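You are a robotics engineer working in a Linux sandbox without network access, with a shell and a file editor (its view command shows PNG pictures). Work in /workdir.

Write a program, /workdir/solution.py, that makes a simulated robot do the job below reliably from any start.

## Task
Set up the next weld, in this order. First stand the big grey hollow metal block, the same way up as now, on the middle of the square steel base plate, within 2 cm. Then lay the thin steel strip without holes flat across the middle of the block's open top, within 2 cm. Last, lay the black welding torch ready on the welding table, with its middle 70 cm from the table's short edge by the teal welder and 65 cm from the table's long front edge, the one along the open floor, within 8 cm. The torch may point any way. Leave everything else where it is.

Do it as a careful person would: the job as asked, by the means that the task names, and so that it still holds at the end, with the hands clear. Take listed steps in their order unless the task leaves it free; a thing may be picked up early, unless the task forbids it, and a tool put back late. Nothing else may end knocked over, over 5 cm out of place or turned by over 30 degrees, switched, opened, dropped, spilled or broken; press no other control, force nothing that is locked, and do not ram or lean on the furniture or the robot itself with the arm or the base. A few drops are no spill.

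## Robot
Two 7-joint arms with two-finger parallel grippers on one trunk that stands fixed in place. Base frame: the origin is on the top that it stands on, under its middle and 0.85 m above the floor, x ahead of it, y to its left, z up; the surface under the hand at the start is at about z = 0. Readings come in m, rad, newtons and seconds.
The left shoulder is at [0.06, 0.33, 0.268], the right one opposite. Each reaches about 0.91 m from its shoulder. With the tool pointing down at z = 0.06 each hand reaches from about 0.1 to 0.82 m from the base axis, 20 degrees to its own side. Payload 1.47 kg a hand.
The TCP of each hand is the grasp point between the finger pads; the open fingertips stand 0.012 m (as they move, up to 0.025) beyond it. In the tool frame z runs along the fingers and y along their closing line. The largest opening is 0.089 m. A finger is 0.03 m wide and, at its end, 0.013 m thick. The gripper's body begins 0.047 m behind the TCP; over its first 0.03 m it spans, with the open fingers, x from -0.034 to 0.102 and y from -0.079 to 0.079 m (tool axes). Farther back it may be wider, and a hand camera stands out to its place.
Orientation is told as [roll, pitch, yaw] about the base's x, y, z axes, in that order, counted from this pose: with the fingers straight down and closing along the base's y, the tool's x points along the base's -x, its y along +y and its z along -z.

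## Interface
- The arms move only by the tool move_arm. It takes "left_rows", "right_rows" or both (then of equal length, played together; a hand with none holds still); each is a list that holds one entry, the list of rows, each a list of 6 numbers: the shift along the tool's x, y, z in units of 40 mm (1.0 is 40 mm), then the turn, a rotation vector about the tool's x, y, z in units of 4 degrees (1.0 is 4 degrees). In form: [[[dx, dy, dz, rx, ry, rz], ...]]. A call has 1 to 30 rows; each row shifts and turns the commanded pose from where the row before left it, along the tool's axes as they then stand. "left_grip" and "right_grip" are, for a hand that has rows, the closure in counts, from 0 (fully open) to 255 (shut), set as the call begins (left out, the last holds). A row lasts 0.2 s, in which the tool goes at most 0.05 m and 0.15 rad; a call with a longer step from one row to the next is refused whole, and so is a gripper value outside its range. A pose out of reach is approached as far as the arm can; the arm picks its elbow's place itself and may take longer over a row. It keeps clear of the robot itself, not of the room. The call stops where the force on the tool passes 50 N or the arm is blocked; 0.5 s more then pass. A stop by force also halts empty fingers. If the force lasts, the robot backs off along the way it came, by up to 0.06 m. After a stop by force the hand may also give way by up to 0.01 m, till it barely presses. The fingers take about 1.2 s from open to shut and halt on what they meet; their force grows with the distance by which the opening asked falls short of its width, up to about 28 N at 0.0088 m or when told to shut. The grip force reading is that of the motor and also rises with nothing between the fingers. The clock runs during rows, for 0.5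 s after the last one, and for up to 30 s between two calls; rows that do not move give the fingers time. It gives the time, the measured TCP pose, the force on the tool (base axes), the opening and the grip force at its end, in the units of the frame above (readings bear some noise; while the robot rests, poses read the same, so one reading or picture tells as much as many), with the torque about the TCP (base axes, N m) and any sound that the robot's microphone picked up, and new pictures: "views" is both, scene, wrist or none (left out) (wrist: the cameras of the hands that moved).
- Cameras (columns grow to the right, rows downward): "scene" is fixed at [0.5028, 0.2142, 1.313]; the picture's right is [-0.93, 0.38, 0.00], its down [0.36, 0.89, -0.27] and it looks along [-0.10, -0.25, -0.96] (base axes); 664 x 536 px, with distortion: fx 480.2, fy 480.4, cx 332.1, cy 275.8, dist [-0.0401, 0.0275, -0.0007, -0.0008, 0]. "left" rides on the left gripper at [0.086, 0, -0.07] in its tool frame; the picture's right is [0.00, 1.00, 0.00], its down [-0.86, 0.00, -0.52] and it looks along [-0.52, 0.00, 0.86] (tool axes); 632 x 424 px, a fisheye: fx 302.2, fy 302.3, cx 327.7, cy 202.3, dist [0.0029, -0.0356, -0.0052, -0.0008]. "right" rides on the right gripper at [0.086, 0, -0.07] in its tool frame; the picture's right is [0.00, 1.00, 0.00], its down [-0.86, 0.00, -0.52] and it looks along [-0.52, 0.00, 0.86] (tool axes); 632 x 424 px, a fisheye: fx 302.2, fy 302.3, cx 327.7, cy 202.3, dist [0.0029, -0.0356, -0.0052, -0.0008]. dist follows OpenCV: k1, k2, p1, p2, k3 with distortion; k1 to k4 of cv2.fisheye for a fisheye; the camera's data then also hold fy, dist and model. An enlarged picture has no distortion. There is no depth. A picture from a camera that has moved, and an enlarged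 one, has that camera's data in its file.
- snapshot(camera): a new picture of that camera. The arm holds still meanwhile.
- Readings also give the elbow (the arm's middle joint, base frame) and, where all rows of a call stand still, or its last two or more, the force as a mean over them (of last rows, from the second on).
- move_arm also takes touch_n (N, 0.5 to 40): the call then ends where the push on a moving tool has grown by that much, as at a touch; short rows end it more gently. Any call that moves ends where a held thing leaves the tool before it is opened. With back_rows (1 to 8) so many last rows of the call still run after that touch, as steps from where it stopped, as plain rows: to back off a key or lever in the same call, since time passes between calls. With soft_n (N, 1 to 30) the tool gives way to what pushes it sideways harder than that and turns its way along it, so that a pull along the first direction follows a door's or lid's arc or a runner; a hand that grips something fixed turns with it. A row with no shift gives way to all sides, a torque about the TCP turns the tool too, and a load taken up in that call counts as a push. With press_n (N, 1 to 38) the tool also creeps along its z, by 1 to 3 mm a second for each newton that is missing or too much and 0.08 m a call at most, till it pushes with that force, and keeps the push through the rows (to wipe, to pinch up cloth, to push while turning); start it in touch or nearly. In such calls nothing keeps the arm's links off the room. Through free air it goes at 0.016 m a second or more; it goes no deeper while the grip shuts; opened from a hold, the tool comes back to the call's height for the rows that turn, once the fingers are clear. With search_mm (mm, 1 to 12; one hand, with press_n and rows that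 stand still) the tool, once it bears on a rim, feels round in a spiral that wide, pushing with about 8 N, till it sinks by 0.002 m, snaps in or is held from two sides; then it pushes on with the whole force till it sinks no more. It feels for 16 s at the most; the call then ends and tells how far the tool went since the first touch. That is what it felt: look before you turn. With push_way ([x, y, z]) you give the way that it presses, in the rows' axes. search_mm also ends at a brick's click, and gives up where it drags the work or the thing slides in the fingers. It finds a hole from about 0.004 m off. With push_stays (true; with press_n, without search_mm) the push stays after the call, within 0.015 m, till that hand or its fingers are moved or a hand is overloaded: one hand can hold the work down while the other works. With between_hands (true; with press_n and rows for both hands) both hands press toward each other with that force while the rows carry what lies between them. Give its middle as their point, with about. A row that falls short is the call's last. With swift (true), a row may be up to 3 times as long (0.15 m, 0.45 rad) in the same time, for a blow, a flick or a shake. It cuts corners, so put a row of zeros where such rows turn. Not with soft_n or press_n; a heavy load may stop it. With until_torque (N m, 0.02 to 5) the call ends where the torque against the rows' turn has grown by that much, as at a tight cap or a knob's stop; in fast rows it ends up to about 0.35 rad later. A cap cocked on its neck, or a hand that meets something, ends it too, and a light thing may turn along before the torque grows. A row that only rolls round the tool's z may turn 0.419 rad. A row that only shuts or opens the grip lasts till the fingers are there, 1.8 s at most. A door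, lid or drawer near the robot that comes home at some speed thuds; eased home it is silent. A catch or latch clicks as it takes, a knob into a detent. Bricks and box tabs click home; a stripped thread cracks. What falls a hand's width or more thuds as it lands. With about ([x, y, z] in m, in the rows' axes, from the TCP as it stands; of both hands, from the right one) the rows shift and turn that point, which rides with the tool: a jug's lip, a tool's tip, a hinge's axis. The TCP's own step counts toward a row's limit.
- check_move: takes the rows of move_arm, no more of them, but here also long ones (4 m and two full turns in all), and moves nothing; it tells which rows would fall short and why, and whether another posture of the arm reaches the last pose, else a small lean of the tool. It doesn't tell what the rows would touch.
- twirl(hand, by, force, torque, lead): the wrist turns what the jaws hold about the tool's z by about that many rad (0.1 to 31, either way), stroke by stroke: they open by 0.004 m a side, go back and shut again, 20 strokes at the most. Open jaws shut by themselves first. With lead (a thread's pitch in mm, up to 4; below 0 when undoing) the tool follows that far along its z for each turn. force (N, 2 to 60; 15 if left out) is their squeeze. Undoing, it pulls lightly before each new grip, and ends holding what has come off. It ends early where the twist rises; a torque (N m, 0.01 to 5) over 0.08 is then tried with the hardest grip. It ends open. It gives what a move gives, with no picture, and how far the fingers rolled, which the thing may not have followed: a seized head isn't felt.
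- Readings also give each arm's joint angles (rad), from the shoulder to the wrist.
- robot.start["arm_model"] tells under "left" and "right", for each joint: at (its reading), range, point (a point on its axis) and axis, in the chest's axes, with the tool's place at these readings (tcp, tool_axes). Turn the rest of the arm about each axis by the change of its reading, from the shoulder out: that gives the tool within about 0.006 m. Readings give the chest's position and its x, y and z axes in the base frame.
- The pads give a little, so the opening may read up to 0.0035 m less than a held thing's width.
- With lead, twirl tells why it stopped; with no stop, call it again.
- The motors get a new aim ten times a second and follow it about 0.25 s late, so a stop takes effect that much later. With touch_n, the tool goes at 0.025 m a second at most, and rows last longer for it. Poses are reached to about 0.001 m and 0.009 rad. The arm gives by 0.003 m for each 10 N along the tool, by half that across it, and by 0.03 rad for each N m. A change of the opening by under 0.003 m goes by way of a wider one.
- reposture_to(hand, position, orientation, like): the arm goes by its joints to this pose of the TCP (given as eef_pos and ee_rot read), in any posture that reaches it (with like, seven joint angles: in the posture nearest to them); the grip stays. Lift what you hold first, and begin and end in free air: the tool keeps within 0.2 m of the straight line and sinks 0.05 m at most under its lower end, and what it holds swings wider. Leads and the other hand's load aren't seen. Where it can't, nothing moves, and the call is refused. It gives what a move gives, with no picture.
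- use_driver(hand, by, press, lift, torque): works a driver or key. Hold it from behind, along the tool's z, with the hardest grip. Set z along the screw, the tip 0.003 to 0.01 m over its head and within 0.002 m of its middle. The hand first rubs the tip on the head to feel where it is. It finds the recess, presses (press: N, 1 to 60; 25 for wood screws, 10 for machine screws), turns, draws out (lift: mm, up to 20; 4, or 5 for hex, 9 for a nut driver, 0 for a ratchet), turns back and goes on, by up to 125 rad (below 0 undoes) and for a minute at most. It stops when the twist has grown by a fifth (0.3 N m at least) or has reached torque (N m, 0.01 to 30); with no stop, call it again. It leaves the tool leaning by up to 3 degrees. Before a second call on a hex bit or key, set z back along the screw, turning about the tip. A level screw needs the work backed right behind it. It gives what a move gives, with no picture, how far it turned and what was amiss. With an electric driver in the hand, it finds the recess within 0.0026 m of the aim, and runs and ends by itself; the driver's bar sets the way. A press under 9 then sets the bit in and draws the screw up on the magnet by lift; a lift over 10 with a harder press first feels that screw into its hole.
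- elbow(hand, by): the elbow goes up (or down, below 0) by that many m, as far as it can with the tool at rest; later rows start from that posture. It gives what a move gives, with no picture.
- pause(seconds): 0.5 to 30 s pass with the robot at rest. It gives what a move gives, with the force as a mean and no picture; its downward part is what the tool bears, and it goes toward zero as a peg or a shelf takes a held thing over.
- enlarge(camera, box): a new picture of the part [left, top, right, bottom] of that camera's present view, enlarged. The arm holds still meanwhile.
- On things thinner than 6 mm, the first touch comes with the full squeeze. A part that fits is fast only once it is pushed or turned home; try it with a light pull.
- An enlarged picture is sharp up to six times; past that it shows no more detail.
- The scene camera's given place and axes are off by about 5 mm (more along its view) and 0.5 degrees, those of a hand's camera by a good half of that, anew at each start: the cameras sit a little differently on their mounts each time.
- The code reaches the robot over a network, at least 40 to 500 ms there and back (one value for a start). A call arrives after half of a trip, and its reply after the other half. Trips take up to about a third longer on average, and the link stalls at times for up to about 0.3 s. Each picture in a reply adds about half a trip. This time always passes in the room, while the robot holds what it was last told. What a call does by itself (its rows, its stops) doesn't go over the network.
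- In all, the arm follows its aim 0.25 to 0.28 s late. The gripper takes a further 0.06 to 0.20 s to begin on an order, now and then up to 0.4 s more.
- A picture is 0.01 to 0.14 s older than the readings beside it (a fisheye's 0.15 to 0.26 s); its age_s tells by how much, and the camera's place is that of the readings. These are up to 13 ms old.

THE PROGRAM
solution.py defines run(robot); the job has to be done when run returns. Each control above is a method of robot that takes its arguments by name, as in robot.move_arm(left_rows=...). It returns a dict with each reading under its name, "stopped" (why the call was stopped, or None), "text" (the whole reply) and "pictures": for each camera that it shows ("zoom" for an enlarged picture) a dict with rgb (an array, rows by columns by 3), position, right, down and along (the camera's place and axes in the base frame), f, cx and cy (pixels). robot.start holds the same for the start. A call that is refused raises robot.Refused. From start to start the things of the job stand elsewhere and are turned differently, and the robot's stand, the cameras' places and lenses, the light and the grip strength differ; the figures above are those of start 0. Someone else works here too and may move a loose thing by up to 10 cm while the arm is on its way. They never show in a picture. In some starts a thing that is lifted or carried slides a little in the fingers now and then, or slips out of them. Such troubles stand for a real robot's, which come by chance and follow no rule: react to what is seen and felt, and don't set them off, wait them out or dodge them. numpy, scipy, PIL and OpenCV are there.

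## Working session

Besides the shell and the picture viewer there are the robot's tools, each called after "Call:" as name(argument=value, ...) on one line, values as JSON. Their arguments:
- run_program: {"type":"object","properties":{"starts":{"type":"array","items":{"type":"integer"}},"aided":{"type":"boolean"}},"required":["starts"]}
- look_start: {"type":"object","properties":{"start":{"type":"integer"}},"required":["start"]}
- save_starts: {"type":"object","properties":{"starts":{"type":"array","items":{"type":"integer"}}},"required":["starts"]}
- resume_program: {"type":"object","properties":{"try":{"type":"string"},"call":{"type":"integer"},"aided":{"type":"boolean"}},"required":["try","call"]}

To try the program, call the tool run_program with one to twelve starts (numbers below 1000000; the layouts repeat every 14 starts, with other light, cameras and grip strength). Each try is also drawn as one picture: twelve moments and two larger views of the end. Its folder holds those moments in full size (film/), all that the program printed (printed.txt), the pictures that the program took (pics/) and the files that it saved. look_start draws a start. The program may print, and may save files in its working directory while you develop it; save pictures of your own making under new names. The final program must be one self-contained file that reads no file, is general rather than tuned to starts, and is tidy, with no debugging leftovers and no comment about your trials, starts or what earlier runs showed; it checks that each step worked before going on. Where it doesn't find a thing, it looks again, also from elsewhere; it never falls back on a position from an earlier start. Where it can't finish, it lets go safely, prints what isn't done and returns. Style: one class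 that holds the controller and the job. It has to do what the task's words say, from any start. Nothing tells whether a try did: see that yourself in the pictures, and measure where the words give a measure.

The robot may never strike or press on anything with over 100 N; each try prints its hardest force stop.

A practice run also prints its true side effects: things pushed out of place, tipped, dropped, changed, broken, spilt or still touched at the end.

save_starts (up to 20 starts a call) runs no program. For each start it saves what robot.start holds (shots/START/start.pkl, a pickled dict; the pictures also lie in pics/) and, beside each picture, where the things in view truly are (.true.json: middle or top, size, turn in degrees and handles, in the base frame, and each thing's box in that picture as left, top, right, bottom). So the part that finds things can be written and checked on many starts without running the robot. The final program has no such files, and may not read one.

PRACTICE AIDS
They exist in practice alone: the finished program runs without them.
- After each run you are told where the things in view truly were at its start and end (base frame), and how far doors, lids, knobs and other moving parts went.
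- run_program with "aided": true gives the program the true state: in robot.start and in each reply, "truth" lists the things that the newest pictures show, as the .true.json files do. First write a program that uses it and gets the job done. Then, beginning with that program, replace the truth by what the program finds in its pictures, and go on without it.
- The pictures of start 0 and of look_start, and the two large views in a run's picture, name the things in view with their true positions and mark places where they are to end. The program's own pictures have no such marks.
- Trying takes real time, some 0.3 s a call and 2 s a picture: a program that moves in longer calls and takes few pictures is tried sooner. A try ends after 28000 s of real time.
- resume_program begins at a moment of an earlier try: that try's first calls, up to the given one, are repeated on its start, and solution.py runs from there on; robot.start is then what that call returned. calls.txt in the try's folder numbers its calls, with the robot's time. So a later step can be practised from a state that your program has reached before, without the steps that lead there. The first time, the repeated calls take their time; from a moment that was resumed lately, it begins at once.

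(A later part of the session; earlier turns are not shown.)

```bash
cd /workdir/dev; cat job.py; cat tail.py
```

```text
# How a hand takes a thing. point: the TCP in the thing's axes. turn, period: the hand's possible yaws
# from the thing's. closure: the grip on the way in. width: the opening that a good hold reads.
Grasp = namedtuple("Grasp", "hand point turn period closure width")
GRASPS = {BLOCK.name: Grasp("left", (0, 0, -0.032), 0, np.pi / 2, 0, 0.080),
          STRIP.name: Grasp("left", (0, 0, 0.017), 0, np.pi, 70, 0.050),
          TORCH.name: Grasp("right", (0, -0.043, -0.020), np.pi / 2, np.pi, 60, 0.037)}

TORCH_GOAL = (0.65, 0.70, 0)  # from the table's front edge and from its short edge
TORCH_MIDDLE = (0.035, -0.065, 0)  # from its label, along and across the barrel
TORCH_TIP = (0.27, -0.045, 0)

SIDE = {"left": 1, "right": -1}
SHOULDER = {"left": np.array([0.06, 0.33]), "right": np.array([0.06, -0.33])}
WORK_AREA = {"left": (0.05, 0.8, -0.25, 0.7), "right": (0.1, 0.85, -0.7, 0.25)}
INNER_REACH = 0.22  # nearer to its shoulder a hand cannot point straight down
TRAVEL_HEIGHT = 0.18
LOOK_HEIGHT = 0.13  # of the TCP over a thing's top
HOVER_HEIGHT = 0.045
ATTEMPTS = 6


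def viewpoints(*places):
    return [level((x, y), 0.32, np.radians(yaw)) for x, y, yaw in places]


LOOKOUTS = {"left": viewpoints((0.38, 0.08, 90), (0.38, 0.33, 90), (0.32, -0.05, 90), (0.50, 0.12, 180),
                               (0.50, 0.40, 180), (0.55, 0.22, 90), (0.34, 0.52, 120), (0.32, 0.22, 180)),
            "right": viewpoints((0.48, -0.24, -100), (0.48, -0.02, -100), (0.48, -0.38, -180),
                                (0.48, -0.12, -180), (0.36, -0.40, -100))}
CORNER_LOOKOUTS = viewpoints((0.22, -0.62, -135), (0.28, -0.55, -110), (0.30, -0.62, -170), (0.36, -0.48, -100))
PARKED = {"left": viewpoints((0.34, 0.50, 120))[0], "right": CORNER_LOOKOUTS[0]}


def tool_axes(pose):
    return axes_of(pose) @ np.diag([-1.0, 1.0, -1.0])


def shifted(pose, shift):
    return pose + np.pad(np.asarray(shift, float), (0, 3))


def relative(pose, point, turn):
    """The pose at `point` in the given pose's axes, turned about its z."""
    yaw, pitch, roll = Rotation.from_matrix(axes_of(pose) @ axes_of(level((0, 0), 0, turn))).as_euler("ZYX")
    return np.array([*to_base(pose, point), nearest_turn(yaw, 2 * np.pi, pose[3] + turn), pitch, roll])


def distance(a, b):
    return float(np.hypot(a[0] - b[0], a[1] - b[1]))


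def heading(start, end):
    return float(np.arctan2(end[1] - start[1], end[0] - start[0]))


def direction(angle):
    return np.array([np.cos(angle), np.sin(angle), 0.0])


def easy_yaw(hand, point):
    """A yaw at which the wrist's last joint is far from its limits."""
    return heading(SHOULDER[hand], point) + np.radians(120 if hand == "left" else -150)


def grasp_pose(shape, pose, yaw=None):
    """The hand's pose on a thing, with its yaw as near as may be to the given or an easy one."""
    grasp = GRASPS[shape.name]
    wish = easy_yaw(grasp.hand, pose) if yaw is None else yaw
    return relative(pose, grasp.point, nearest_turn(pose[3] + grasp.turn, grasp.period, wish) - pose[3])


class WeldSetup:
    """Drives the two arms through the three steps of the job."""

    def __init__(self, robot):
        self.robot = robot
        self.state = dict(robot.start)
        self.aim = {hand: self.measured(hand, 0.0) for hand in SIDE}
        self.mount = {hand: np.zeros(6) for hand in SIDE}
        self.held = {hand: None for hand in SIDE}
        self.places = {}

    # Motion

    def measured(self, hand, near_yaw):
        roll, pitch, yaw = self.state[f"{hand}_ee_rot"]
        return np.array([*self.state[f"{hand}_eef_pos"], nearest_turn(yaw, 2 * np.pi, near_yaw), pitch, roll])

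    def opening(self, hand):
        return self.state[f"{hand}_gripper_width"]

    def send(self, hand, rows, **options):
        self.state.update(self.robot.move_arm(**{f"{hand}_rows": [rows]}, **options))
        return not self.state["stopped"]

    def grip(self, hand, closure):
        self.send(hand, [[0.0] * 6], **{f"{hand}_grip": closure})

    def move(self, hand, goal, step=0.04, **options):
        """Moves a hand in a straight line; tells whether it got there without being stopped."""
        start = self.aim[hand]
        count = int(max(np.linalg.norm(goal[:3] - start[:3]) / step, np.linalg.norm(goal[3:] - start[3:]) / 0.11)) + 1
        poses = np.linspace(start, goal, count + 1)
        rows = [[*(tool_axes(a).T @ (b - a)[:3] / 0.04),
                 *(Rotation.from_matrix(tool_axes(a).T @ tool_axes(b)).as_rotvec() / np.radians(4))]
                for a, b in zip(poses, poses[1:])]
        rows = np.array(rows + ([] if options else [[0.0] * 6] * 2)).tolist()
        unstopped = all(self.send(hand, rows[first:first + 30], **options) for first in range(0, len(rows), 30))
        reached = self.measured(hand, (start[3] + goal[3]) / 2)
        arrived = unstopped and np.linalg.norm(reached[:3] - goal[:3]) < 0.015
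        # Rows count from the commanded pose, which the reading only scatters around.
        self.aim[hand] = (goal + reached) / 2 if arrived else reached
        return arrived

    def touch(self, hand, goal, force):
        """Moves slowly toward the goal; tells whether the hand met something on the way."""
        return not self.move(hand, goal, 0.004, touch_n=force)

    def rise(self, hand, height):
        if self.aim[hand][2] < height - 0.005:
            self.move(hand, shifted(self.aim[hand], UP * (height - self.aim[hand][2])), 0.025)

    def cross(self, hand, goal, step=0.04):
        """Moves a hand to the goal, round its own shoulder where that is in the way."""
        line = np.linspace(self.aim[hand], goal, 21)
        radii = [distance(pose, SHOULDER[hand]) for pose in line]
        nearest = int(np.argmin(radii))
        if 0 < nearest < 20 and radii[nearest] < INNER_REACH:
            detour = shifted(line[nearest], (INNER_REACH + 0.04 - radii[nearest])
                             * direction(heading(SHOULDER[hand], line[nearest])))
            if not self.move(hand, detour, step):
                return False
        return self.move(hand, goal, step)

    def travel(self, hand, goal):
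        """Takes an empty hand to the goal, over everything on the table."""
        if distance(self.aim[hand], goal) > 0.02 or abs(self.aim[hand][3] - goal[3]) > 0.3:
            self.rise(hand, TRAVEL_HEIGHT)
            if goal[2] < TRAVEL_HEIGHT and not self.cross(hand, shifted(goal, UP * (TRAVEL_HEIGHT - goal[2]))):
                return False
        return self.cross(hand, goal)

    def straighten(self, hand, goal):
        """Takes a hand to a pose high up, with the elbow in line between shoulder and hand."""
        self.rise(hand, 0.24)
        way = heading(SHOULDER[hand], goal)
        posture = [-SIDE[hand] * way, -0.5, 0.0, 2.2, 0.0, 1.4, SIDE[hand] * (goal[3] - way) - np.pi]
        try:
            self.state.update(self.robot.reposture_to(
                hand=hand, position=goal[:3].tolist(), like=[float(angle) for angle in posture],
                orientation=[0.0, 0.0, float(nearest_turn(goal[3], 2 * np.pi, 0))]))
            self.aim[hand] = self.measured(hand, goal[3])
        except self.robot.Refused:
            self.travel(hand, goal)

    # Seeing

    def look(self, hand):
        raw = self.robot.snapshot(camera=hand)["pictures"][hand]
        return remount(prepare(raw, self.opening(hand)), self.mount[hand])

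    def spot(self, picture, shape, area):
        """Looks for a thing in a picture, at the heights where it may be, and notes its place."""
        last, block = self.places.get(shape.name), self.places.get(BLOCK.name)
        if shape is PLATE and block is not None:
            picture = hide(picture, block, 0.044, 0.044, BLOCK.top)
        heights = [shape.top] if last is None else [last[2], shape.top]
        if shape is STRIP and last is not None:
            heights.append(block[2] + STRIP.top)
        for number, height in enumerate(heights):
            if all(abs(height - tried) > 0.004 for tried in heights[:number]):
                pose = recognise(picture, shape, area, height, last)
                if pose is not None:
                    self.places[shape.name] = pose
                    return pose
        return None

    def overlook(self, hand, shape):
        """The pose from which a hand sees a thing from close above."""
        pose = self.places[shape.name]
        pose = level(pose, pose[2], pose[3])
        view = grasp_pose(BLOCK if shape is PLATE else shape, pose)
        view[2] = max(pose[2] + LOOK_HEIGHT, TRAVEL_HEIGHT)
        shortfall = max(0.0, INNER_REACH + 0.01 - distance(view, SHOULDER[hand]))
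        return shifted(view, shortfall * direction(heading(SHOULDER[hand], view)))

    def inspect(self, hand, shape):
        """Measures a thing from close above its last known place, following it if it has moved."""
        for _ in range(4):
            expected = self.places[shape.name]
            self.travel(hand, self.overlook(hand, shape))
            pose = self.spot(self.look(hand), shape, around(expected, 0.13))
            if pose is None or distance(pose, expected) < 0.03:
                return pose
        return None

    def find(self, hand, shape):
        """Finds a thing where it was last seen or else from one lookout after another."""
        pose = self.inspect(hand, shape) if shape.name in self.places else None
        for lookout in LOOKOUTS[hand]:
            if pose is None:
                self.travel(hand, lookout)
                if self.spot(self.look(hand), shape, WORK_AREA[hand]) is not None:
                    pose = self.inspect(hand, shape)
        if pose is None:
            raise RuntimeError(f"the {shape.name} is nowhere to be seen")
        return pose

    def calibrate(self, hand, shape):
        """Learns how a hand's camera sits on its mount, from three views of a thing on the table."""
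        for _ in range(ATTEMPTS):
            pose = self.find(hand, shape)
            view = self.overlook(hand, shape)
            sightings = []
            for goal in (view, view + (0, 0, 0, np.pi / 2, 0, 0), level(view, shape.top + 0.06, view[3])):
                self.travel(hand, goal)
                picture = self.look(hand)
                seen = self.spot(picture, shape, around(pose, 0.025))
                if seen is None:
                    break
                seen[3] = nearest_turn(seen[3], shape.period, pose[3])
                sightings.append((picture, seen))
            else:
                mount, error = fit_mount(shape, sightings)
                if error < 1.5:
                    self.mount[hand] = mount
                    return
        raise RuntimeError(f"the views of the {shape.name} do not agree")

    def find_torch_goal(self):
        """Measures the torch's goal from the table's edges, from two lookouts that agree."""
        goals = []
        for lookout in CORNER_LOOKOUTS:
            self.travel("right", lookout)
            corner = recognise_corner(self.look("right"))
            if corner is not None:
                goal = to_base(corner, TORCH_GOAL)
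                for other in goals:
                    if distance(goal, other) < 0.025:
                        return (goal + other) / 2
                goals.append(goal)
        raise RuntimeError("the table's edges are not to be made out")

    # Handling

    def holds(self, shape):
        grasp = GRASPS[shape.name]
        return abs(self.opening(grasp.hand) - grasp.width) < 0.006

    def let_go(self, hand, closure=0):
        self.grip(hand, closure)
        self.held[hand] = None
        self.rise(hand, max(TRAVEL_HEIGHT, self.aim[hand][2] + 0.05))

    def home_in(self, shape):
        """Brings the open hand right over a thing; gives its pose as last seen from there, or None."""
        grasp = GRASPS[shape.name]
        self.grip(grasp.hand, grasp.closure)
        for _ in range(4):
            expected = self.places[shape.name]
            goal = grasp_pose(shape, expected)
            if not self.travel(grasp.hand, relative(goal, UP * (HOVER_HEIGHT - grasp.point[2]), 0)):
                return None
            pose = self.spot(self.look(grasp.hand), shape, around(expected, 0.02))
            if pose is None:
                return None
            if distance(pose, expected) < 0.002 and abs(nearest_turn(pose[3] - expected[3], shape.period, 0)) < 0.03:
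                return pose
        return None

    def pick(self, shape):
        """Takes a thing where it was last seen; tells whether the hand has it."""
        grasp, pose = GRASPS[shape.name], self.home_in(shape)
        if pose is None:
            return False
        hand, goal = grasp.hand, grasp_pose(shape, pose, self.aim[grasp.hand][3])
        if shape is STRIP:
            # The fingertips feel for what the strip lies on, then back off, as they reach farther when they shut.
            touched = self.touch(hand, relative(goal, -0.007 * UP, 0), 3)
            blocked = self.aim[hand][2] > goal[2] + 0.001
            if touched and not blocked:
                self.move(hand, relative(self.aim[hand], 0.003 * UP, 0))
        else:
            blocked = self.touch(hand, goal, 5)
        if not blocked:
            self.grip(hand, 255)
            if self.holds(shape):
                self.held[hand] = shape
                return True
        self.let_go(hand, grasp.closure)
        return False

    def set_down(self, hand, lowest):
        """Lowers what a hand holds till it rests, and lets go; keeps hold if it finds no rest down to `lowest`."""
        shape = self.held[hand]
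        goal = shifted(self.aim[hand], UP * (lowest - self.aim[hand][2]))
        if self.holds(shape) and not self.touch(hand, goal, {BLOCK.name: 7, STRIP.name: 3, TORCH.name: 12}[shape.name]):
            return False
        self.let_go(hand, min(GRASPS[shape.name].closure, 60))
        return True

    def transfer(self, shape, target, clearance):
        """Picks a thing up and puts it at the target pose, carrying it `clearance` higher than that."""
        if not self.pick(shape):
            return
        hand, source = GRASPS[shape.name].hand, self.aim[GRASPS[shape.name].hand]
        turn = nearest_turn(target[3] - self.places[shape.name][3], shape.period, 0)
        goal = grasp_pose(shape, target, source[3] + turn)
        height = max(goal[2], source[2]) + clearance
        carried = (self.move(hand, level(source, height, source[3]), 0.015) and self.holds(shape)
                   and self.cross(hand, level(goal, height, goal[3]), 0.025))
        if not self.holds(shape):
            self.note_below(shape)
            self.let_go(hand, GRASPS[shape.name].closure)
        elif carried and self.set_down(hand, goal[2] - 0.012):
            self.places[shape.name] = target.copy()
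        else:
            self.move(hand, level(self.aim[hand], height, self.aim[hand][3]), 0.015)
            self.cross(hand, level(source, height, source[3]), 0.025)
            self.note_below(shape)
            self.set_down(hand, -0.05)

    def note_below(self, shape):
        """Expects a thing on the table under the hand that held it."""
        grasp = GRASPS[shape.name]
        last, now = self.places[shape.name], self.aim[grasp.hand]
        self.places[shape.name] = level(last[:3] + now[:3] - grasp_pose(shape, last)[:3], shape.top, last[3])

    def drag_strip(self, obstacle, room):
        """Pulls the strip, with shut fingers on its top, till it lies `room` from an obstacle."""
        strip = self.places[STRIP.name]
        way = heading(obstacle, strip)
        yaw = nearest_turn(way + np.pi / 2, np.pi, easy_yaw("left", strip))
        contact = np.array([*(strip[:3] + 0.008 * direction(way)), yaw, 0, np.radians(26) * np.sin(yaw - way)])
        contact = relative(contact, fingertip(0) * UP, 0)
        self.grip("left", 255)
        if self.travel("left", relative(contact, 0.2 * UP, 0)) and self.move("left", relative(contact, 0.04 * UP, 0)):
            seen = self.spot(self.look("left"), STRIP, around(strip, 0.13))
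            if seen is None or distance(seen, strip) < 0.012:
                touched = self.touch("left", relative(contact, -0.008 * UP, 0), 4)
                if touched and self.aim["left"][2] < contact[2] + 0.008:
                    pull = (room - distance(strip, obstacle)) * direction(way)
                    self.move("left", shifted(self.aim["left"], pull), 0.008, press_n=10,
                              push_way=(tool_axes(contact).T @ -UP).tolist())
                    self.places[STRIP.name] = shifted(strip, pull)
        self.move("left", relative(self.aim["left"], 0.15 * UP, 0))
        self.grip("left", 0)

    def strip_obstacle(self):
        """What keeps the hand from coming straight down on the strip, and the room it needs from that."""
        strip, block = self.places[STRIP.name], self.places[BLOCK.name]
        if distance(strip, SHOULDER["left"]) < INNER_REACH:
            return SHOULDER["left"], INNER_REACH + 0.06
        if distance(strip, (0, 0)) < 0.14:
            return (0, 0), 0.2
        hand = grasp_pose(STRIP, strip)
        rim = to_base(block, level_grid((-0.04, 0.041, -0.04, 0.041), 0, 0.02).reshape(-1, 3))
        x, y, _ = ((rim - hand[:3]) @ tool_axes(hand)).T
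        if strip[2] < block[2] - 0.03 and np.any((x > -0.07) & (x < 0.135) & (np.abs(y) < 0.09)):
            return block, 0.21
        return None

    # The job

    def stand_block(self):
        self.calibrate("left", BLOCK)
        for _ in range(ATTEMPTS):
            block, plate = self.find("left", BLOCK), self.find("left", PLATE)
            if distance(block, plate) < 0.008 and not block[4:].any():
                return
            self.transfer(BLOCK, level(plate, PLATE.top + BLOCK.top, plate[3]), 0.022)
        raise RuntimeError("the block does not get onto the middle of the plate")

    def lay_strip(self):
        for _ in range(ATTEMPTS + 2):
            strip, block = self.find("left", STRIP), self.places[BLOCK.name]
            if distance(strip, block) < 0.01 and abs(strip[2] - block[2] - STRIP.top) < 0.008 and not strip[4:].any():
                return
            obstacle = self.strip_obstacle()
            if obstacle:
                self.drag_strip(*obstacle)
            else:
                yaw = nearest_turn(block[3], BLOCK.period, easy_yaw("left", block))
                self.transfer(STRIP, level(block, block[2] + STRIP.top, yaw), 0.025)
        raise RuntimeError("the strip does not get onto the middle of the block")

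    def lay_torch(self):
        self.travel("left", PARKED["left"])
        goal = self.find_torch_goal()
        self.calibrate("right", TORCH)
        for _ in range(ATTEMPTS):
            torch = self.find("right", TORCH)
            if distance(to_base(torch, TORCH_MIDDLE), goal) < 0.025:
                return
            targets = [relative(level(goal, TORCH.top, torch[3] + turn), np.negative(TORCH_MIDDLE), 0)
                       for turn in np.radians([0, 15, -15, 30, -30, 45])]
            rooms = [min(0.12, distance(to_base(target, TORCH_TIP), self.places[BLOCK.name])) for target in targets]
            self.transfer(TORCH, targets[int(np.argmax(rooms))], 0.025)
        raise RuntimeError("the torch does not get to its place")

    def withdraw(self):
        """Sets down whatever is still held and takes both hands away."""
        for hand in SIDE:
            if self.held[hand]:
                self.set_down(hand, -0.05)
            self.travel(hand, PARKED[hand])

    def run(self):
        steps = [("stand the block on the base plate", self.stand_block),
                 ("lay the strip across the block", self.lay_strip),
                 ("lay the torch ready", self.lay_torch)]
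        try:
            self.straighten("right", PARKED["right"])
            self.straighten("left", LOOKOUTS["left"][0])
            while steps:
                steps[0][1]()
                print(f"Done: {steps.pop(0)[0]}.")
        except (RuntimeError, self.robot.Refused) as trouble:
            print(f"Not done: {'; '.join(name for name, _ in steps)} ({trouble}).")
        self.withdraw()


def run(robot):
    WeldSetup(robot).run()


# ---- development logging
import time as _time, pickle as _pickle
_plain_run = run
def run(robot):
    np.set_printoptions(precision=4, suppress=True, linewidth=200)
    out = open('log.txt', 'w'); T = {}; n = [0]; shots = [0]; looks = []
    NAMES = {'block': 'hollow metal block', 'strip': 'steel test strip', 'base plate': 'steel base plate', 'torch': 'welding torch'}
    def log(*a): print(*a, file=out, flush=True)
    def short(t): return (t['centre'], t['yaw'], t['tilt'])
    def note(r):
        for t in r.get('truth') or []:
            if t['name'] in NAMES.values():
                if t['name'] not in T or short(T[t['name']]) != short(t): log('      TRUTH', t['name'], *short(t))
                T[t['name']] = t
    class P:
        start = robot.start; Refused = robot.Refused
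        def __getattr__(s, name):
            def f(**k):
                n[0] += 1
                try: r = getattr(robot, name)(**k)
                except robot.Refused as e: log(n[0], name, 'REFUSED', e); raise
                if name in ('move_arm', 'reposture_to'):
                    h = k.get('hand') or ('left' if 'left_rows' in k else 'right')
                    o = {a: b for a, b in k.items() if 'rows' not in a and a not in ('like', 'position', 'orientation', 'push_way', 'hand')}
                    log(n[0], f"t={r['t']:.1f}", h[0], len(k.get(h + '_rows', [[]])[0]), o or '', r[h + '_eef_pos'], np.degrees(r[h + '_ee_rot']).round(1), 'F', r.get(h + '_mean force', r[h + '_contact_force']), 'T', r[h + '_torque'], 'w', r[h + '_gripper_width'], 'q', np.round(r[h + '_joint angles'], 1), r['stopped'] or '', *[l for l in r['text'].split('\n') if 'sound' in l.lower() or 'heard' in l.lower()])
                else: shots[0] += 1
                note(r); return r
            return f
    note(robot.start)
    W = WeldSetup; before = [None]
    def wrap(name, show=None):
        g = getattr(W, name)
        def f(self, *a, **k):
            if not show: log('>>', name, *[getattr(x, 'name', x) for x in a])
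            before[0] = {n: p.copy() for n, p in self.places.items()}
            t0 = _time.process_time(); r = g(self, *a, **k)
            if show: show(self, a, r, _time.process_time() - t0)
            return r
        setattr(W, name, f)
    def spot(self, a, r, dt):
        t = T.get(NAMES[a[1].name]); e = ''
        if r is not None and t:
            c = to_base(r, (0.0307, -0.0907, 0)) if a[1] is TORCH else r
            e = ('err', ((c[:2] - t['centre'][:2]) * 1000).round(1))
        h = 'right' if a[1] is TORCH else 'left'
        looks.append(dict(shot=shots[0], shape=a[1].name, area=a[2], mount=self.mount[h].copy(), opening=self.opening(h), places=before[0], result=r, truth=dict(T)))
        _pickle.dump(looks, open('looks.pkl', 'wb'))
        log(f'   spot#{shots[0]}', a[1].name, None if r is None else np.r_[r[:3], np.degrees(r[3:]).round(1)], *e, f'{dt:.1f}s')
    wrap('spot', spot)
    wrap('calibrate', lambda self, a, r, dt: log('   mount', self.mount[a[0]] * 1000))
    wrap('find_torch_goal', lambda self, a, r, dt: log('   goal', r))
    for name in ('find', 'pick', 'set_down', 'drag_strip', 'let_go'): wrap(name)
    G = globals()
    for name in ('fit_mount', 'recognise_corner'):
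        def mk(g, name):
            def f(*a):
                r = g(*a); log('  ', name, r); return r
            return f
        G[name] = mk(G[name], name)
    _plain_run(P())
```

```bash
cd /workdir; cat runs/011_start10/log.txt | cut -c1-210 | sed -n 1,200p; cat dev/cam.py
```

```text
      TRUTH hollow metal block [0.37, 0.08, 0.048] -90.0 0
      TRUTH steel test strip [0.199, 0.331, 0.003] -90.0 0
      TRUTH welding torch [0.499, -0.283, 0.027] -30.0 90
      TRUTH steel base plate [0.544, 0.342, 0.004] -90.0 0
1 t=2.5 r 0  [0.2193, -0.62, 0.3197] [   0.1   -0.1 -135.4] F [0.4, -0.2, 0.1] T [0.01, -0.01, 0.0] w 0.0888 q [-1.  -0.5 -0.   2.3 -0.   1.4 -1.8] 
2 t=5.2 l 0  [0.38, 0.0802, 0.3198] [ 0.   0.1 90. ] F [-0.8, -0.2, -0.2] T [0.04, 0.0, -0.01] w 0.0891 q [ 0.5 -0.3  0.2  2.   0.   1.4 -0.9] 
>> find left block
3 t=6.4 l 3  [0.38, 0.0801, 0.3198] [ 0.   0.1 90. ] F [0.32, -0.02, 0.22] T [-0.01, 0.02, 0.02] w 0.0891 q [ 0.5 -0.3  0.2  2.   0.   1.4 -0.9] 
4 snapshot
   spot block [ 0.3702  0.0765  0.1005 -0.1     0.      0.    ] err [ 0.2 -3.5] 2.2s
5 t=10.2 l 5  [0.3692, 0.0769, 0.2316] [ 0.   0.1 90. ] F [0.2, -0.24, -0.45] T [0.0, -0.01, 0.0] w 0.0891 q [ 0.5 -0.2  0.2  2.3  0.   1.1 -0.9] 
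6 snapshot
   spot block [ 0.3699  0.0769  0.0999 -0.2     0.      0.    ] err [-0.1 -3.1] 0.5s
7 t=12.1 l 3  [0.3693, 0.0769, 0.2305] [ 0.   0.1 90. ] F [-0.01, 0.15, 0.03] T [0.02, -0.03, 0.0] w 0.0891 q [ 0.5 -0.2  0.2  2.3  0.   1.1 -0.9] 
8 snapshot
   spot block [ 0.3703  0.0766  0.0998 -0.3     0.      0.    ] err [ 0.3 -3.4] 0.2s
9 t=16.6 l 17  [0.3704, 0.0769, 0.2299] [ -0.3   0.  179.5] F [0.15, -0.04, 0.19] T [-0.05, 0.0, -0.03] w 0.0891 q [ 0.3 -0.2  0.3  2.3  0.1  1.1  0.6] 
10 snapshot
   spot block [ 0.3723  0.0816  0.0996 89.7     0.      0.    ] err [2.3 1.6] 0.2s
11 t=21.0 l 17  [0.3706, 0.0766, 0.1795] [ 0.  -0.2 89.7] F [0.21, 0.22, 0.28] T [0.0, -0.04, 0.02] w 0.0891 q [ 0.5 -0.2  0.2  2.4  0.   0.9 -0.9] 
12 t=22.2 l 3  [0.3692, 0.0775, 0.1565] [-0.1  0.  89.8] F [0.0, -0.1, -0.52] T [0.01, 0.0, -0.01] w 0.0891 q [ 0.5 -0.1  0.2  2.4  0.   0.9 -0.9] 
13 snapshot
   spot block [ 0.3704  0.077   0.0993 89.8     0.      0.    ] err [ 0.4 -3. ] 0.2s
   fit_mount (array([ 0.0015,  0.0012,  0.0042,  0.0005, -0.0002,  0.0001]), np.float64(0.4426129118988329))
   mount [ 1.4558  1.1614  4.1939  0.5315 -0.1677  0.121 ]
>> find left block
14 t=24.2 l 4  [0.3701, 0.0772, 0.2306] [-0.1  0.  89.8] F [-0.12, 0.1, 0.59] T [0.01, -0.01, 0.02] w 0.0891 q [ 0.5 -0.2  0.2  2.3  0.1  1.1 -0.9] 
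15 snapshot
   spot block [ 0.3685  0.0801  0.0966 89.8     0.      0.    ] err [-1.5  0.1] 0.5s
>> find left base plate
16 t=26.5 l 5  [0.3798, 0.0812, 0.3199] [-0.1  0.  89.8] F [-0.4, -0.2, 0.28] T [0.01, 0.03, 0.0] w 0.0891 q [ 0.5 -0.3  0.2  2.   0.   1.4 -1. ] 
17 snapshot
   spot base plate [0.5415 0.3411 0.0043 0.3    0.     0.    ] err [-2.5 -0.9] 2.8s
18 t=32.4 l 11  [0.5417, 0.3403, 0.1791] [ 0.   0.  90.3] F [0.43, 0.25, 0.05] T [0.01, 0.02, -0.01] w 0.0891 q [ 0.2  0.1 -0.2  2.1  0.   1.  -1.6] 
19 snapshot
   spot base plate [ 0.5427  0.3427  0.0099 -0.1     0.      0.    ] err [-1.3  0.7] 0.7s
>> pick block
20 t=34.1 l 1 {'left_grip': 0} [0.5418, 0.3404, 0.1791] [ 0.   0.  90.3] F [-0.04, 0.31, -0.25] T [-0.02, 0.0, 0.03] w 0.0891 q [ 0.2  0.1 -0.2  2.1  0.   1.  -1.6] 
21 t=36.7 l 10  [0.3683, 0.0796, 0.18] [ 0.  -0.2 89.9] F [-0.04, -0.4, -0.17] T [-0.01, -0.06, -0.01] w 0.0891 q [ 0.5 -0.2  0.2  2.4  0.   0.9 -0.9] 
22 t=38.0 l 3  [0.3685, 0.0801, 0.1417] [ 0.  -0.2 89.9] F [0.48, -0.07, -0.7] T [-0.02, -0.01, -0.02] w 0.0891 q [ 0.5 -0.1  0.2  2.4  0.   0.8 -0.9] 
23 snapshot
   spot block [ 0.3689  0.0803  0.0964 89.8     0.      0.    ] err [-1.1  0.3] 0.2s
24 t=43.0 l 20 {'touch_n': 5} [0.3686, 0.0797, 0.0633] [ 0.  -0.2 89.9] F [-0.5, -0.2, -0.1] T [-0.01, 0.02, 0.01] w 0.0891 q [ 0.5  0.1  0.2  2.5 -0.   0.6 -0.9] 
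25 t=44.8 l 1 {'left_grip': 255} [0.369, 0.0803, 0.0642] [-0.1  0.  89.6] F [-0.18, 0.31, 0.99] T [-0.13, 0.5, -0.08] w 0.08 q [ 0.5  0.1  0.2  2.5 -0.   0.6 -0.9] 
      TRUTH hollow metal block [0.369, 0.08, 0.048] -90.0 0
26 t=46.4 l 5  [0.3685, 0.08, 0.0946] [ 0.1  0.1 89.7] F [-0.06, 0.06, -8.76] T [-0.01, 0.01, 0.02] w 0.08 q [ 0.5 -0.   0.2  2.5  0.   0.7 -0.9] 
      TRUTH hollow metal block [0.369, 0.08, 0.079] -90.0 0
27 t=50.0 l 15  [0.5427, 0.3422, 0.0922] [ 0.1  0.1 89.7] F [0.04, 0.42, -8.87] T [-0.02, 0.0, 0.01] w 0.08 q [ 0.1  0.2 -0.1  2.2  0.   0.7 -1.6] 
      TRUTH hollow metal block [0.543, 0.342, 0.076] -90.0 0
>> set_down left 0.06050000000000001
28 t=52.4 l 9 {'touch_n': 7} [0.5435, 0.342, 0.0722] [ 0.1  0.1 89.7] F [0.1, -0.2, -8.6] T [-0.01, -0.01, 0.03] w 0.08 q [ 0.1  0.3 -0.1  2.2  0.   0.7 -1.6] stopped in row 8 (left hand): the force on the tool
      TRUTH hollow metal block [0.543, 0.342, 0.056] -90.0 0
>> let_go left 0
29 t=53.4 l 1 {'left_grip': 0} [0.5439, 0.3419, 0.0726] [ 0.   0.1 89.7] F [-0.28, -0.06, -2.0] T [0.01, -0.01, 0.01] w 0.0889 q [ 0.1  0.3 -0.1  2.2  0.   0.7 -1.6] 
      TRUTH hollow metal block [0.544, 0.342, 0.056] -90.0 0
30 t=55.4 l 7  [0.5433, 0.3425, 0.1806] [ 0.1  0.1 89.7] F [-0.22, -0.13, 0.32] T [-0.02, -0.03, 0.0] w 0.0889 q [ 0.1  0.1 -0.1  2.1  0.   1.  -1.6] 
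>> find left block
31 t=56.9 l 4  [0.5427, 0.3432, 0.2344] [ 0.1  0.1 89.7] F [-0.42, -0.32, 0.31] T [0.01, -0.02, 0.03] w 0.0889 q [ 0.1  0.  -0.1  2.   0.   1.1 -1.6] 
32 snapshot
   spot block [ 0.543   0.3425  0.1043 89.5     0.      0.    ] err [-1.   0.5] 0.4s
>> find left base plate
33 t=58.9 l 4  [0.5424, 0.3425, 0.1803] [-0.2  0.1 90.2] F [0.46, -0.14, -0.13] T [-0.01, -0.01, 0.01] w 0.0889 q [ 0.1  0.1 -0.1  2.1  0.   1.  -1.6] 
34 snapshot
   spot base plate [ 0.5425  0.3427  0.0095 89.9     0.      0.    ] err [-1.5  0.7] 0.7s
>> find left strip
35 t=62.5 l 11  [0.3788, 0.081, 0.3192] [-0.2  0.1 90.2] F [-0.48, -0.34, 0.35] T [-0.01, 0.03, 0.01] w 0.0889 q [ 0.4 -0.3  0.3  2.   0.1  1.4 -1. ] 
36 snapshot
   spot strip [ 0.2001  0.3279  0.0076 89.8     0.      0.    ] err [ 1.1 -3.1] 3.2s
37 t=68.3 l 10  [0.2905, 0.3266, 0.1787] [ 0.1 -0.1 89.9] F [0.13, 1.02, -0.58] T [0.0, 0.0, 0.01] w 0.0889 q [ 0.2 -0.9 -0.1  2.9 -0.1  1.1 -1.4] 
38 snapshot
   spot strip [ 0.1974  0.332   0.0038 89.7     0.      0.    ] err [-1.6  1. ] 0.6s
>> drag_strip [0.06 0.33] 0.28
39 t=71.2 l 1 {'left_grip': 255} [0.2906, 0.3266, 0.1786] [ 0.1 -0.1 89.5] F [0.05, 0.09, -0.09] T [0.0, -0.03, 0.02] w 0.0 q [ 0.2 -0.9 -0.1  2.9 -0.1  1.1 -1.5] 
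40 t=73.2 l 7  [0.3044, 0.3333, 0.2065] [26.  -0.2 90.6] F [-0.29, 0.27, 0.0] T [-0.03, -0.04, -0.02] w 0.0 q [ 0.2 -0.4 -0.2  2.4 -0.1  1.5 -1.5] 
41 t=75.2 l 7  [0.2342, 0.3331, 0.0621] [26.  -0.2 90.6] F [0.1, -0.22, -0.54] T [0.0, -0.02, 0.0] w 0.0 q [ 0.2 -0.3 -0.2  2.9 -0.1  1.  -1.5] 
      TRUTH steel test strip [0.257, 0.309, 0.003] -96.0 0
42 snapshot
   spot strip None 1.4s
43 t=80.1 l 13 {'touch_n': 4} [0.2154, 0.3332, 0.0254] [26.1  0.  90.8] F [-0.6, 1.0, 1.1] T [-0.02, -0.02, -0.02] w 0.0 q [ 0.2 -0.2 -0.2  2.9 -0.1  0.9 -1.5] stopped in row 13 (left hand): the force on the to
44 t=84.4 l 18 {'press_n': 10} [0.3576, 0.3353, 0.0253] [26.4  0.  90.8] F [-4.4, -0.4, 10.1] T [0.02, 0.13, 0.0] w 0.0 q [ 0.2  0.2 -0.2  2.4  0.   1.  -1.6] 
      TRUTH steel test strip [0.37, 0.291, 0.003] -127.0 0
45 t=86.2 l 6  [0.4246, 0.3363, 0.1593] [25.9  0.  90.7] F [-0.43, 0.02, 0.76] T [0.01, 0.03, 0.0] w 0.0 q [ 0.2  0.1 -0.2  2.1  0.   1.4 -1.6] 
      TRUTH steel test strip [0.37, 0.291, 0.003] -128.0 0
46 t=88.2 l 1 {'left_grip': 0} [0.4246, 0.3362, 0.1591] [26.   0.  90.7] F [0.08, -0.09, -0.19] T [0.03, 0.02, -0.01] w 0.0886 q [ 0.2  0.1 -0.2  2.1  0.   1.4 -1.6] 
>> find left strip
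47 t=89.5 l 3  [0.4252, 0.3362, 0.1796] [26.   0.  90.7] F [-0.18, 0.31, 0.43] T [0.01, 0.0, -0.01] w 0.0886 q [ 0.2  0.1 -0.2  2.1  0.   1.4 -1.6] 
48 t=91.5 l 7  [0.3391, 0.3343, 0.1794] [-0.2  0.1 89.8] F [-0.18, -0.05, 0.05] T [-0.01, 0.01, -0.02] w 0.0886 q [ 0.2 -0.6 -0.2  2.7 -0.1  1.  -1.5] 
49 snapshot
   spot strip [ 0.369   0.2916  0.0048 52.3     0.      0.    ] err [-1.   0.6] 0.5s
50 t=94.5 l 8  [0.3695, 0.2914, 0.1791] [ 0.2 -0.1 52.4] F [-0.15, 0.13, -0.06] T [0.0, 0.0, -0.04] w 0.0886 q [ 0.4 -0.5 -0.2  2.6 -0.1  1.  -2. ] 
51 snapshot
   spot strip [ 0.3693  0.2917  0.0042 52.3     0.      0.    ] err [-0.7  0.7] 0.7s
>> pick strip
52 t=96.6 l 1 {'left_grip': 70} [0.3694, 0.2914, 0.1791] [ 0.2 -0.1 52.4] F [-0.08, -0.17, -0.07] T [0.0, -0.02, -0.03] w 0.0649 q [ 0.4 -0.5 -0.2  2.6 -0.1  1.  -2. ] 
53 t=98.4 l 6  [0.3686, 0.2919, 0.0493] [ 0.2 -0.1 52.5] F [0.41, -0.08, -0.49] T [-0.01, 0.03, -0.03] w 0.0649 q [ 0.4 -0.2 -0.3  2.8 -0.1  0.5 -2. ] 
54 snapshot
   spot strip [ 0.3698  0.2922  0.0047 52.3     0.      0.    ] err [-0.2  1.2] 0.4s
55 t=101.5 l 9 {'touch_n': 3} [0.3704, 0.291, 0.0201] [-0.2  0.  52.4] F [-0.2, -0.4, 1.5] T [0.02, -0.05, 0.03] w 0.0649 q [ 0.4 -0.  -0.3  2.8 -0.   0.3 -2.1] stopped in row 9 (left hand): the force on the to
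56 t=102.7 l 3  [0.3691, 0.292, 0.0232] [-0.2  0.1 52.4] F [-0.44, 0.06, -0.08] T [-0.03, 0.01, 0.02] w 0.0649 q [ 0.4 -0.  -0.3  2.8 -0.   0.4 -2.1] 
57 t=104.7 l 1 {'left_grip': 255} [0.3695, 0.2919, 0.0234] [-0.3  0.  52.4] F [0.14, -0.09, 0.5] T [-0.08, 0.0, 0.04] w 0.05 q [ 0.4 -0.  -0.3  2.8 -0.   0.4 -2.1] 
      TRUTH steel test strip [0.37, 0.292, 0.003] -128.0 0
58 t=107.5 l 11  [0.369, 0.2913, 0.1515] [ 0.1 -0.1 52.4] F [-0.37, -0.04, -2.15] T [0.0, 0.0, 0.0] w 0.05 q [ 0.4 -0.5 -0.2  2.7 -0.1  0.9 -2. ] 
      TRUTH steel test strip [0.369, 0.292, 0.131] -128.0 0
59 t=110.2 l 10  [0.5429, 0.3426, 0.1518] [-0.1  0.2 89.1] F [0.26, 0.19, -2.68] T [0.0, -0.01, 0.0] w 0.05 q [ 0.3  0.1 -0.3  2.1  0.1  0.9 -1.7] 
      TRUTH steel test strip [0.543, 0.343, 0.129] -91.0 0
>> set_down left 0.1152982840142291
60 t=112.4 l 10 {'touch_n': 3} [0.5429, 0.3425, 0.131] [-0.1  0.2 89.1] F [0.3, 0.0, -2.2] T [-0.02, -0.03, 0.02] w 0.05 q [ 0.3  0.2 -0.3  2.1  0.1  0.8 -1.7] stopped in row 8 (left hand): the force on the too
      TRUTH steel test strip [0.543, 0.343, 0.108] -91.0 0
>> let_go left 60
61 t=113.6 l 1 {'left_grip': 60} [0.543, 0.3425, 0.131] [-0.1  0.2 89.1] F [-0.24, 0.3, -0.47] T [-0.01, 0.02, -0.01] w 0.0677 q [ 0.3  0.2 -0.3  2.1  0.1  0.8 -1.7] 
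62 t=115.1 l 4  [0.5432, 0.3419, 0.1809] [-0.1  0.2 89.1] F [0.06, -0.07, 0.29] T [0.02, 0.02, 0.01] w 0.0677 q [ 0.3  0.1 -0.3  2.1  0.   1.  -1.6] 
>> find left strip
63 t=116.5 l 4  [0.5433, 0.3422, 0.2406] [ 0.1 -0.1 89.7] F [-0.23, 0.01, 0.0] T [0.01, -0.01, -0.01] w 0.0677 q [ 0.3  0.  -0.3  2.   0.   1.1 -1.6] 
64 snapshot
   spot strip None 1.6s
65 t=120.9 l 10  [0.3801, 0.0787, 0.3199] [-0.1 -0.2 90.2] F [-0.68, -0.42, 0.25] T [0.0, 0.0, 0.02] w 0.0677 q [ 0.5 -0.2  0.1  2.   0.   1.4 -0.9] 
66 snapshot
   spot strip [0.4985 0.2109 0.1149 0.5    0.     0.    ] err [ -44.5 -132.1] 3.9s
67 t=128.6 l 17  [0.4992, 0.2113, 0.2443] [  -0.2    0.  -179.5] F [0.31, 0.2, -0.31] T [0.0, -0.01, -0.01] w 0.0677 q [ 0.3 -0.1  0.   2.1 -0.   1.1  0.3] 
68 snapshot
   spot strip [ 0.5421  0.3429  0.1093 89.      0.      0.    ] err [-0.9 -0.1] 0.6s
69 t=133.4 l 17  [0.5417, 0.3432, 0.2384] [ 0.3  0.  89.3] F [-0.08, -0.12, 0.12] T [-0.01, 0.04, 0.01] w 0.0677 q [ 0.1  0.  -0.2  2.   0.   1.1 -1.6] 
70 snapshot
   spot strip None 1.7s
71 t=137.4 l 7  [0.3793, 0.3299, 0.3196] [ 0.   0.3 89.9] F [-0.78, -0.36, 0.32] T [-0.03, 0.02, -0.02] w 0.0677 q [ 0.2 -0.6 -0.1  2.3 -0.1  1.4 -1.5] 
72 snapshot
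   spot strip [ 0.5424  0.3425  0.1053 89.5    -1.4    -4.7   ] err [-0.6 -0.5] 3.6s
73 t=142.7 l 7  [0.5414, 0.3434, 0.2357] [ 0.1  0.  89.4] F [0.69, -0.3, -0.24] T [0.02, -0.01, -0.05] w 0.0677 q [ 0.2  0.  -0.2  2.   0.   1.1 -1.6] 
74 snapshot
   spot strip None 2.2s
75 t=148.6 l 14  [0.3199, -0.0501, 0.3192] [-0.1 -0.1 89.9] F [-0.09, -0.28, 0.18] T [0.02, 0.0, 0.01] w 0.0677 q [ 0.6 -0.1  0.4  1.9  0.   1.4 -0.6] 
76 snapshot
   spot strip None 11.0s
77 t=162.3 l 17  [0.5012, 0.1186, 0.3186] [ -0.1  -0.2 179.9] F [0.26, 0.1, -0.27] T [0.0, -0.01, 0.04] w 0.0677 q [ 0.3  0.   0.2  1.7 -0.   1.4  0.4] 
78 snapshot
   spot strip [ 0.5427  0.3416  0.1106 89.      0.      0.    ] err [-0.3 -1.4] 3.4s
79 t=169.8 l 17  [0.5422, 0.3418, 0.2389] [ 0.   0.2 89.3] F [0.18, -0.01, -0.31] T [-0.01, -0.02, 0.0] w 0.0677 q [ 0.1  0.  -0.1  2.   0.   1.1 -1.6] 
80 snapshot
   spot strip None 1.4s
81 t=175.4 l 17  [0.5, 0.4001, 0.3198] [  0.1   0.2 179.7] F [0.17, -0.39, -0.14] T [-0.06, -0.05, 0.0] w 0.0677 q [-0.  -0.1 -0.1  1.9 -0.   1.3 -0.2] 
82 snapshot
   spot strip [ 0.5418  0.3431  0.111  89.2     0.      0.    ] err [-1.2  0.1] 3.3s
83 t=182.5 l 17  [0.5427, 0.3436, 0.2406] [ 0.3  0.  89.2] F [0.24, -0.01, -0.42] T [-0.01, 0.01, 0.03] w 0.0677 q [ 0.   0.  -0.1  2.   0.   1.2 -1.6] 
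84 snapshot
   spot strip [ 0.5419  0.3424  0.1101 89.2     0.      0.    ] err [-1.1 -0.6] 0.8s
85 t=186.0 l 9  [0.3385, 0.4987, 0.3193] [ -0.2   0.1 120. ] F [-0.72, 0.43, 0.0] T [0.03, 0.02, 0.01] w 0.0677 q [-0.2 -0.6 -0.3  2.3 -0.1  1.4 -1.4] 
86 t=187.2 r 3  [0.2197, -0.6202, 0.3196] [   0.1    0.  -134.5] F [-0.07, 0.03, 0.0] T [0.02, 0.01, 0.0] w 0.0888 q [-1.  -0.5 -0.1  2.3 -0.   1.4 -1.8] 
87 snapshot
   recognise_corner [-0.1272 -0.7229  0.0001 -0.002   0.      0.    ]
88 t=189.5 r 6  [0.2806, -0.5497, 0.3205] [   0.     0.1 -109.9] F [0.26, -0.03, -0.04] T [-0.06, 0.01, -0.01] w 0.0888 q [-0.8 -0.6  0.   2.3  0.   1.4 -2. ] 
89 snapshot
   recognise_corner [-0.1279 -0.723   0.0002 -0.0018  0.      0.    ]
   goal [ 0.5238 -0.0242  0.0002]
>> find right torch
90 t=192.9 r 12  [0.4796, -0.2391, 0.3197] [   0.     0.1 -100.1] F [0.18, 0.33, -0.41] T [0.0, 0.02, -0.01] w 0.0888 q [-0.6 -0.2  0.7  2.   0.2  1.4 -1.3] 
91 snapshot
   spot torch [ 0.4004 -0.3013  0.054  81.      0.      0.    ] err [-4.2 -2.1] 0.3s
92 t=197.5 r 17  [0.443, -0.3083, 0.1834] [ -0.2   0.1 171.2] F [0.55, -0.13, -0.13] T [0.0, -0.04, 0.0] w 0.0888 q [-0.9 -0.4  0.9  2.4  0.4  1.  -0.1] 
93 snapshot
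   spot torch [ 0.4018 -0.2997  0.054  82.2     0.      0.    ] err [-3.2  1.4] 0.1s
94 t=199.1 r 3  [0.4449, -0.3053, 0.1836] [  0.2  -0.2 172.2] F [-0.07, 0.23, 0.21] T [0.02, -0.01, 0.0] w 0.0888 q [-0.9 -0.4  0.9  2.4  0.3  1.  -0.1] 
95 snapshot
   spot torch [ 0.402  -0.3001  0.054  81.5     0.      0.    ] err [-2.8 -0.1] 0.1s
96 t=203.4 r 17  [0.4446, -0.3053, 0.1845] [  0.1   0.1 -97.8] F [0.12, 0.23, 0.02] T [-0.01, -0.03, 0.01] w 0.0888 q [-0.6 -0.3  0.6  2.4  0.2  1.  -1.5] 
97 snapshot
   spot torch [ 0.4012 -0.3018  0.054  81.2     0.      0.    ] err [-3.5 -2.3] 0.1s
98 t=207.8 r 17  [0.4443, -0.306, 0.1799] [ -0.1   0.  172.2] F [-0.01, -0.01, -0.39] T [0.0, 0.03, 0.03] w 0.0888 q [-0.9 -0.4  0.9  2.4  0.3  1.  -0.1] 
99 t=209.2 r 4  [0.4439, -0.3059, 0.1142] [  0.2   0.1 172.3] F [0.49, -0.2, -0.4] T [0.01, 0.02, -0.03] w 0.0888 q [-0.9 -0.2  1.   2.5  0.2  0.7  0. ] 
100 snapshot
   spot torch [ 0.4011 -0.2999  0.054  81.9     0.      0.    ] err [-3.8  0.7] 0.1s
   fit_mount (array([ 0.0011, -0.0008,  0.0027, -0.0005, -0.0003, -0.    ]), np.float64(0.4270054410234679))
   mount [ 1.1001 -0.7948  2.684  -0.549  -0.3141 -0.0199]
>> find right torch
101 t=211.0 r 4  [0.4438, -0.3057, 0.1839] [ -0.1   0.2 171.8] F [-0.71, 0.03, 0.55] T [-0.01, 0.01, 0.0] w 0.0888 q [-0.9 -0.4  0.9  2.4  0.3  1.  -0.1] 
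102 snapshot
   spot torch [ 0.4027 -0.3013  0.054  81.5     0.      0.    ] err [-2.1 -1.3] 0.1s
>> pick torch
103 t=212.6 r 1 {'right_grip': 60} [0.4438, -0.3057, 0.1839] [ -0.1   0.1 171.8] F [-0.07, -0.07, 0.1] T [0.0, 0.02, -0.01] w 0.0681 q [-0.9 -0.4  0.9  2.4  0.3  1.  -0.1] 
104 t=214.3 r 5  [0.4456, -0.3078, 0.0994] [ -0.1  -0.2 171.4] F [0.18, -0.41, -0.16] T [-0.01, -0.02, 0.02] w 0.0681 q [-1.  -0.1  1.   2.5  0.2  0.7  0.1] 
105 snapshot
   spot torch [ 0.4033 -0.3011  0.054  81.8     0.      0.    ] err [-1.5 -0.7] 0.1s
106 t=218.6 r 17 {'touch_n': 5} [0.4456, -0.3077, 0.0333] [  0.2   0.1 171.9] F [-0.1, 0.8, -0.4] T [0.01, 0.02, -0.03] w 0.0681 q [-0.9  0.2  0.9  2.5 -0.4  0.5  0.5] 
107 t=220.8 r 1 {'right_grip': 255} [0.4457, -0.3076, 0.0335] [  0.1   0.1 171.9] F [-0.37, 0.27, 0.19] T [-0.48, 0.09, -0.17] w 0.0366 q [-0.9  0.2  0.9  2.5 -0.4  0.5  0.5] 
108 t=222.2 r 4  [0.443, -0.3093, 0.0581] [ -0.7   0.1 172.2] F [-0.67, -3.81, -13.64] T [0.43, -0.22, 0.17] w 0.0366 q [-1.1  0.1  1.1  2.6 -0.1  0.5  0.3] 
      TRUTH welding torch [0.496, -0.285, 0.053] -30.0 89
109 t=225.4 r 13  [0.4964, -0.0608, 0.0545] [ -0.1  -0.2 171.7] F [-0.05, -6.93, -14.01] T [0.36, -0.27, 0.32] w 0.0375 q [-0.2  0.6  0.8  2.  -0.6  0.8  1.1] 
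      TRUTH welding torch [0.549, -0.035, 0.049] -28.0 89
>> set_down right 0.022000000000000002
110 t=227.7 r 9 {'touch_n': 12} [0.4977, -0.0641, 0.0337] [  0.5  -0.5 172. ] F [0.4, -5.1, -8.9] T [0.26, -0.29, 0.09] w 0.0371 q [-0.2  0.6  0.8  2.  -0.6  0.8  1.1] stopped in row 8 (right hand): the force o
      TRUTH welding torch [0.55, -0.038, 0.027] -28.0 90
>> let_go right 60
111 t=229.6 r 1 {'right_grip': 60} [0.4976, -0.0642, 0.0336] [  0.5  -0.6 172.2] F [-0.48, -1.23, -1.43] T [-0.02, -0.02, 0.0] w 0.0673 q [-0.2  0.6  0.8  2.  -0.6  0.8  1.1] 
      TRUTH welding torch [0.549, -0.041, 0.027] -27.0 90
112 t=231.9 r 8  [0.4982, -0.0605, 0.1805] [  0.5  -0.6 171.7] F [0.03, -0.17, 0.22] T [0.01, 0.0, -0.01] w 0.0673 q [-0.3  0.3  1.   1.9 -0.3  1.1  0.9] 
>> find right torch
113 t=233.1 r 3  [0.4968, -0.0541, 0.1847] [  0.1  -0.2 171.7] F [0.09, 0.1, -0.09] T [0.01, 0.03, -0.01] w 0.0673 q [-0.3  0.3  1.   1.9 -0.3  1.1  0.9] 
114 snapshot
   spot torch [ 0.4537 -0.0647  0.054  85.2     0.      0.    ] err [-2.3 -0.7] 0.1s
115 t=234.7 l 3  [0.3395, 0.4991, 0.3195] [ -0.2   0.1 120. ] F [0.0, 0.28, 0.07] T [0.03, 0.02, 0.01] w 0.0677 q [-0.2 -0.5 -0.3  2.3 -0.1  1.4 -1.4] 
116 t=239.1 r 19  [0.2187, -0.6187, 0.3186] [   0.     0.4 -135.2] F [-0.61, -0.23, 0.23] T [-0.03, -0.04, 0.01] w 0.0673 q [-0.6 -0.5 -0.3  2.3 -0.2  1.4 -1.7] 
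import numpy as np, cv2, json, pickle
def load(f):
    c=json.load(open(f[:-4]+'.json')); c['rgb']=cv2.imread(f)[...,::-1].copy()
    for k in ('position','right','down','along'): c[k]=np.array(c[k])
    return c
def project(c,P):
    d=P-c['position']; x=d@c['right']; y=d@c['down']; z=d@c['along']
    m=c.get('model')
    if m=='fisheye':
        r=np.hypot(x,y)+1e-12; th=np.arctan2(r,z); k=c['dist']; t2=th*th
        s=th*(1+t2*(k[0]+t2*(k[1]+t2*(k[2]+t2*k[3]))))/r
        x,y=x*s,y*s; ok=th<1.15
    else:
        ok=z>1e-3; z=np.maximum(z,1e-3); x,y=x/z,y/z
        if m=='radial':
            k1,k2,p1,p2,k3=c['dist']; r2=x*x+y*y; s=1+r2*(k1+r2*(k2+r2*k3)); ok&=r2<2
            x,y=x*s+2*p1*x*y+p2*(r2+2*x*x),y*s+p1*(r2+2*y*y)+2*p2*x*y
    u=c['f']*x+c['cx']; v=c.get('fy',c['f'])*y+c['cy']
    return np.where(ok,u,-9),np.where(ok,v,-9)
def ortho(c,x0,x1,y0,y1,z,res):
    X,Y=np.meshgrid(np.arange(x0,x1,res),np.arange(y0,y1,res),indexing='ij')
    u,v=project(c,np.stack([X,Y,X*0+z],-1))
    return cv2.remap(c['rgb'],u.astype('f'),v.astype('f'),cv2.INTER_CUBIC)
def grid(im,x0,y0,res,step=0.05):
    im=im[...,::-1].copy()
    for x in np.arange(np.ceil(x0/step)*step,x0+im.shape[0]*res,step):
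        r=int(round((x-x0)/res)); cv2.putText(im,f'{x:.2f}',(0,r+4),0,.4,(0,255,255),1)
        for y in np.arange(np.ceil(y0/step)*step,y0+im.shape[1]*res,step):
            cc=int(round((y-y0)/res)); cv2.drawMarker(im,(cc,r),(0,255,0),0,6)
    for y in np.arange(np.ceil(y0/step)*step,y0+im.shape[1]*res,step):
        cv2.putText(im,f'{y:.2f}',(int((y-y0)/res)-15,12),0,.4,(0,255,255),1)
    return im
```

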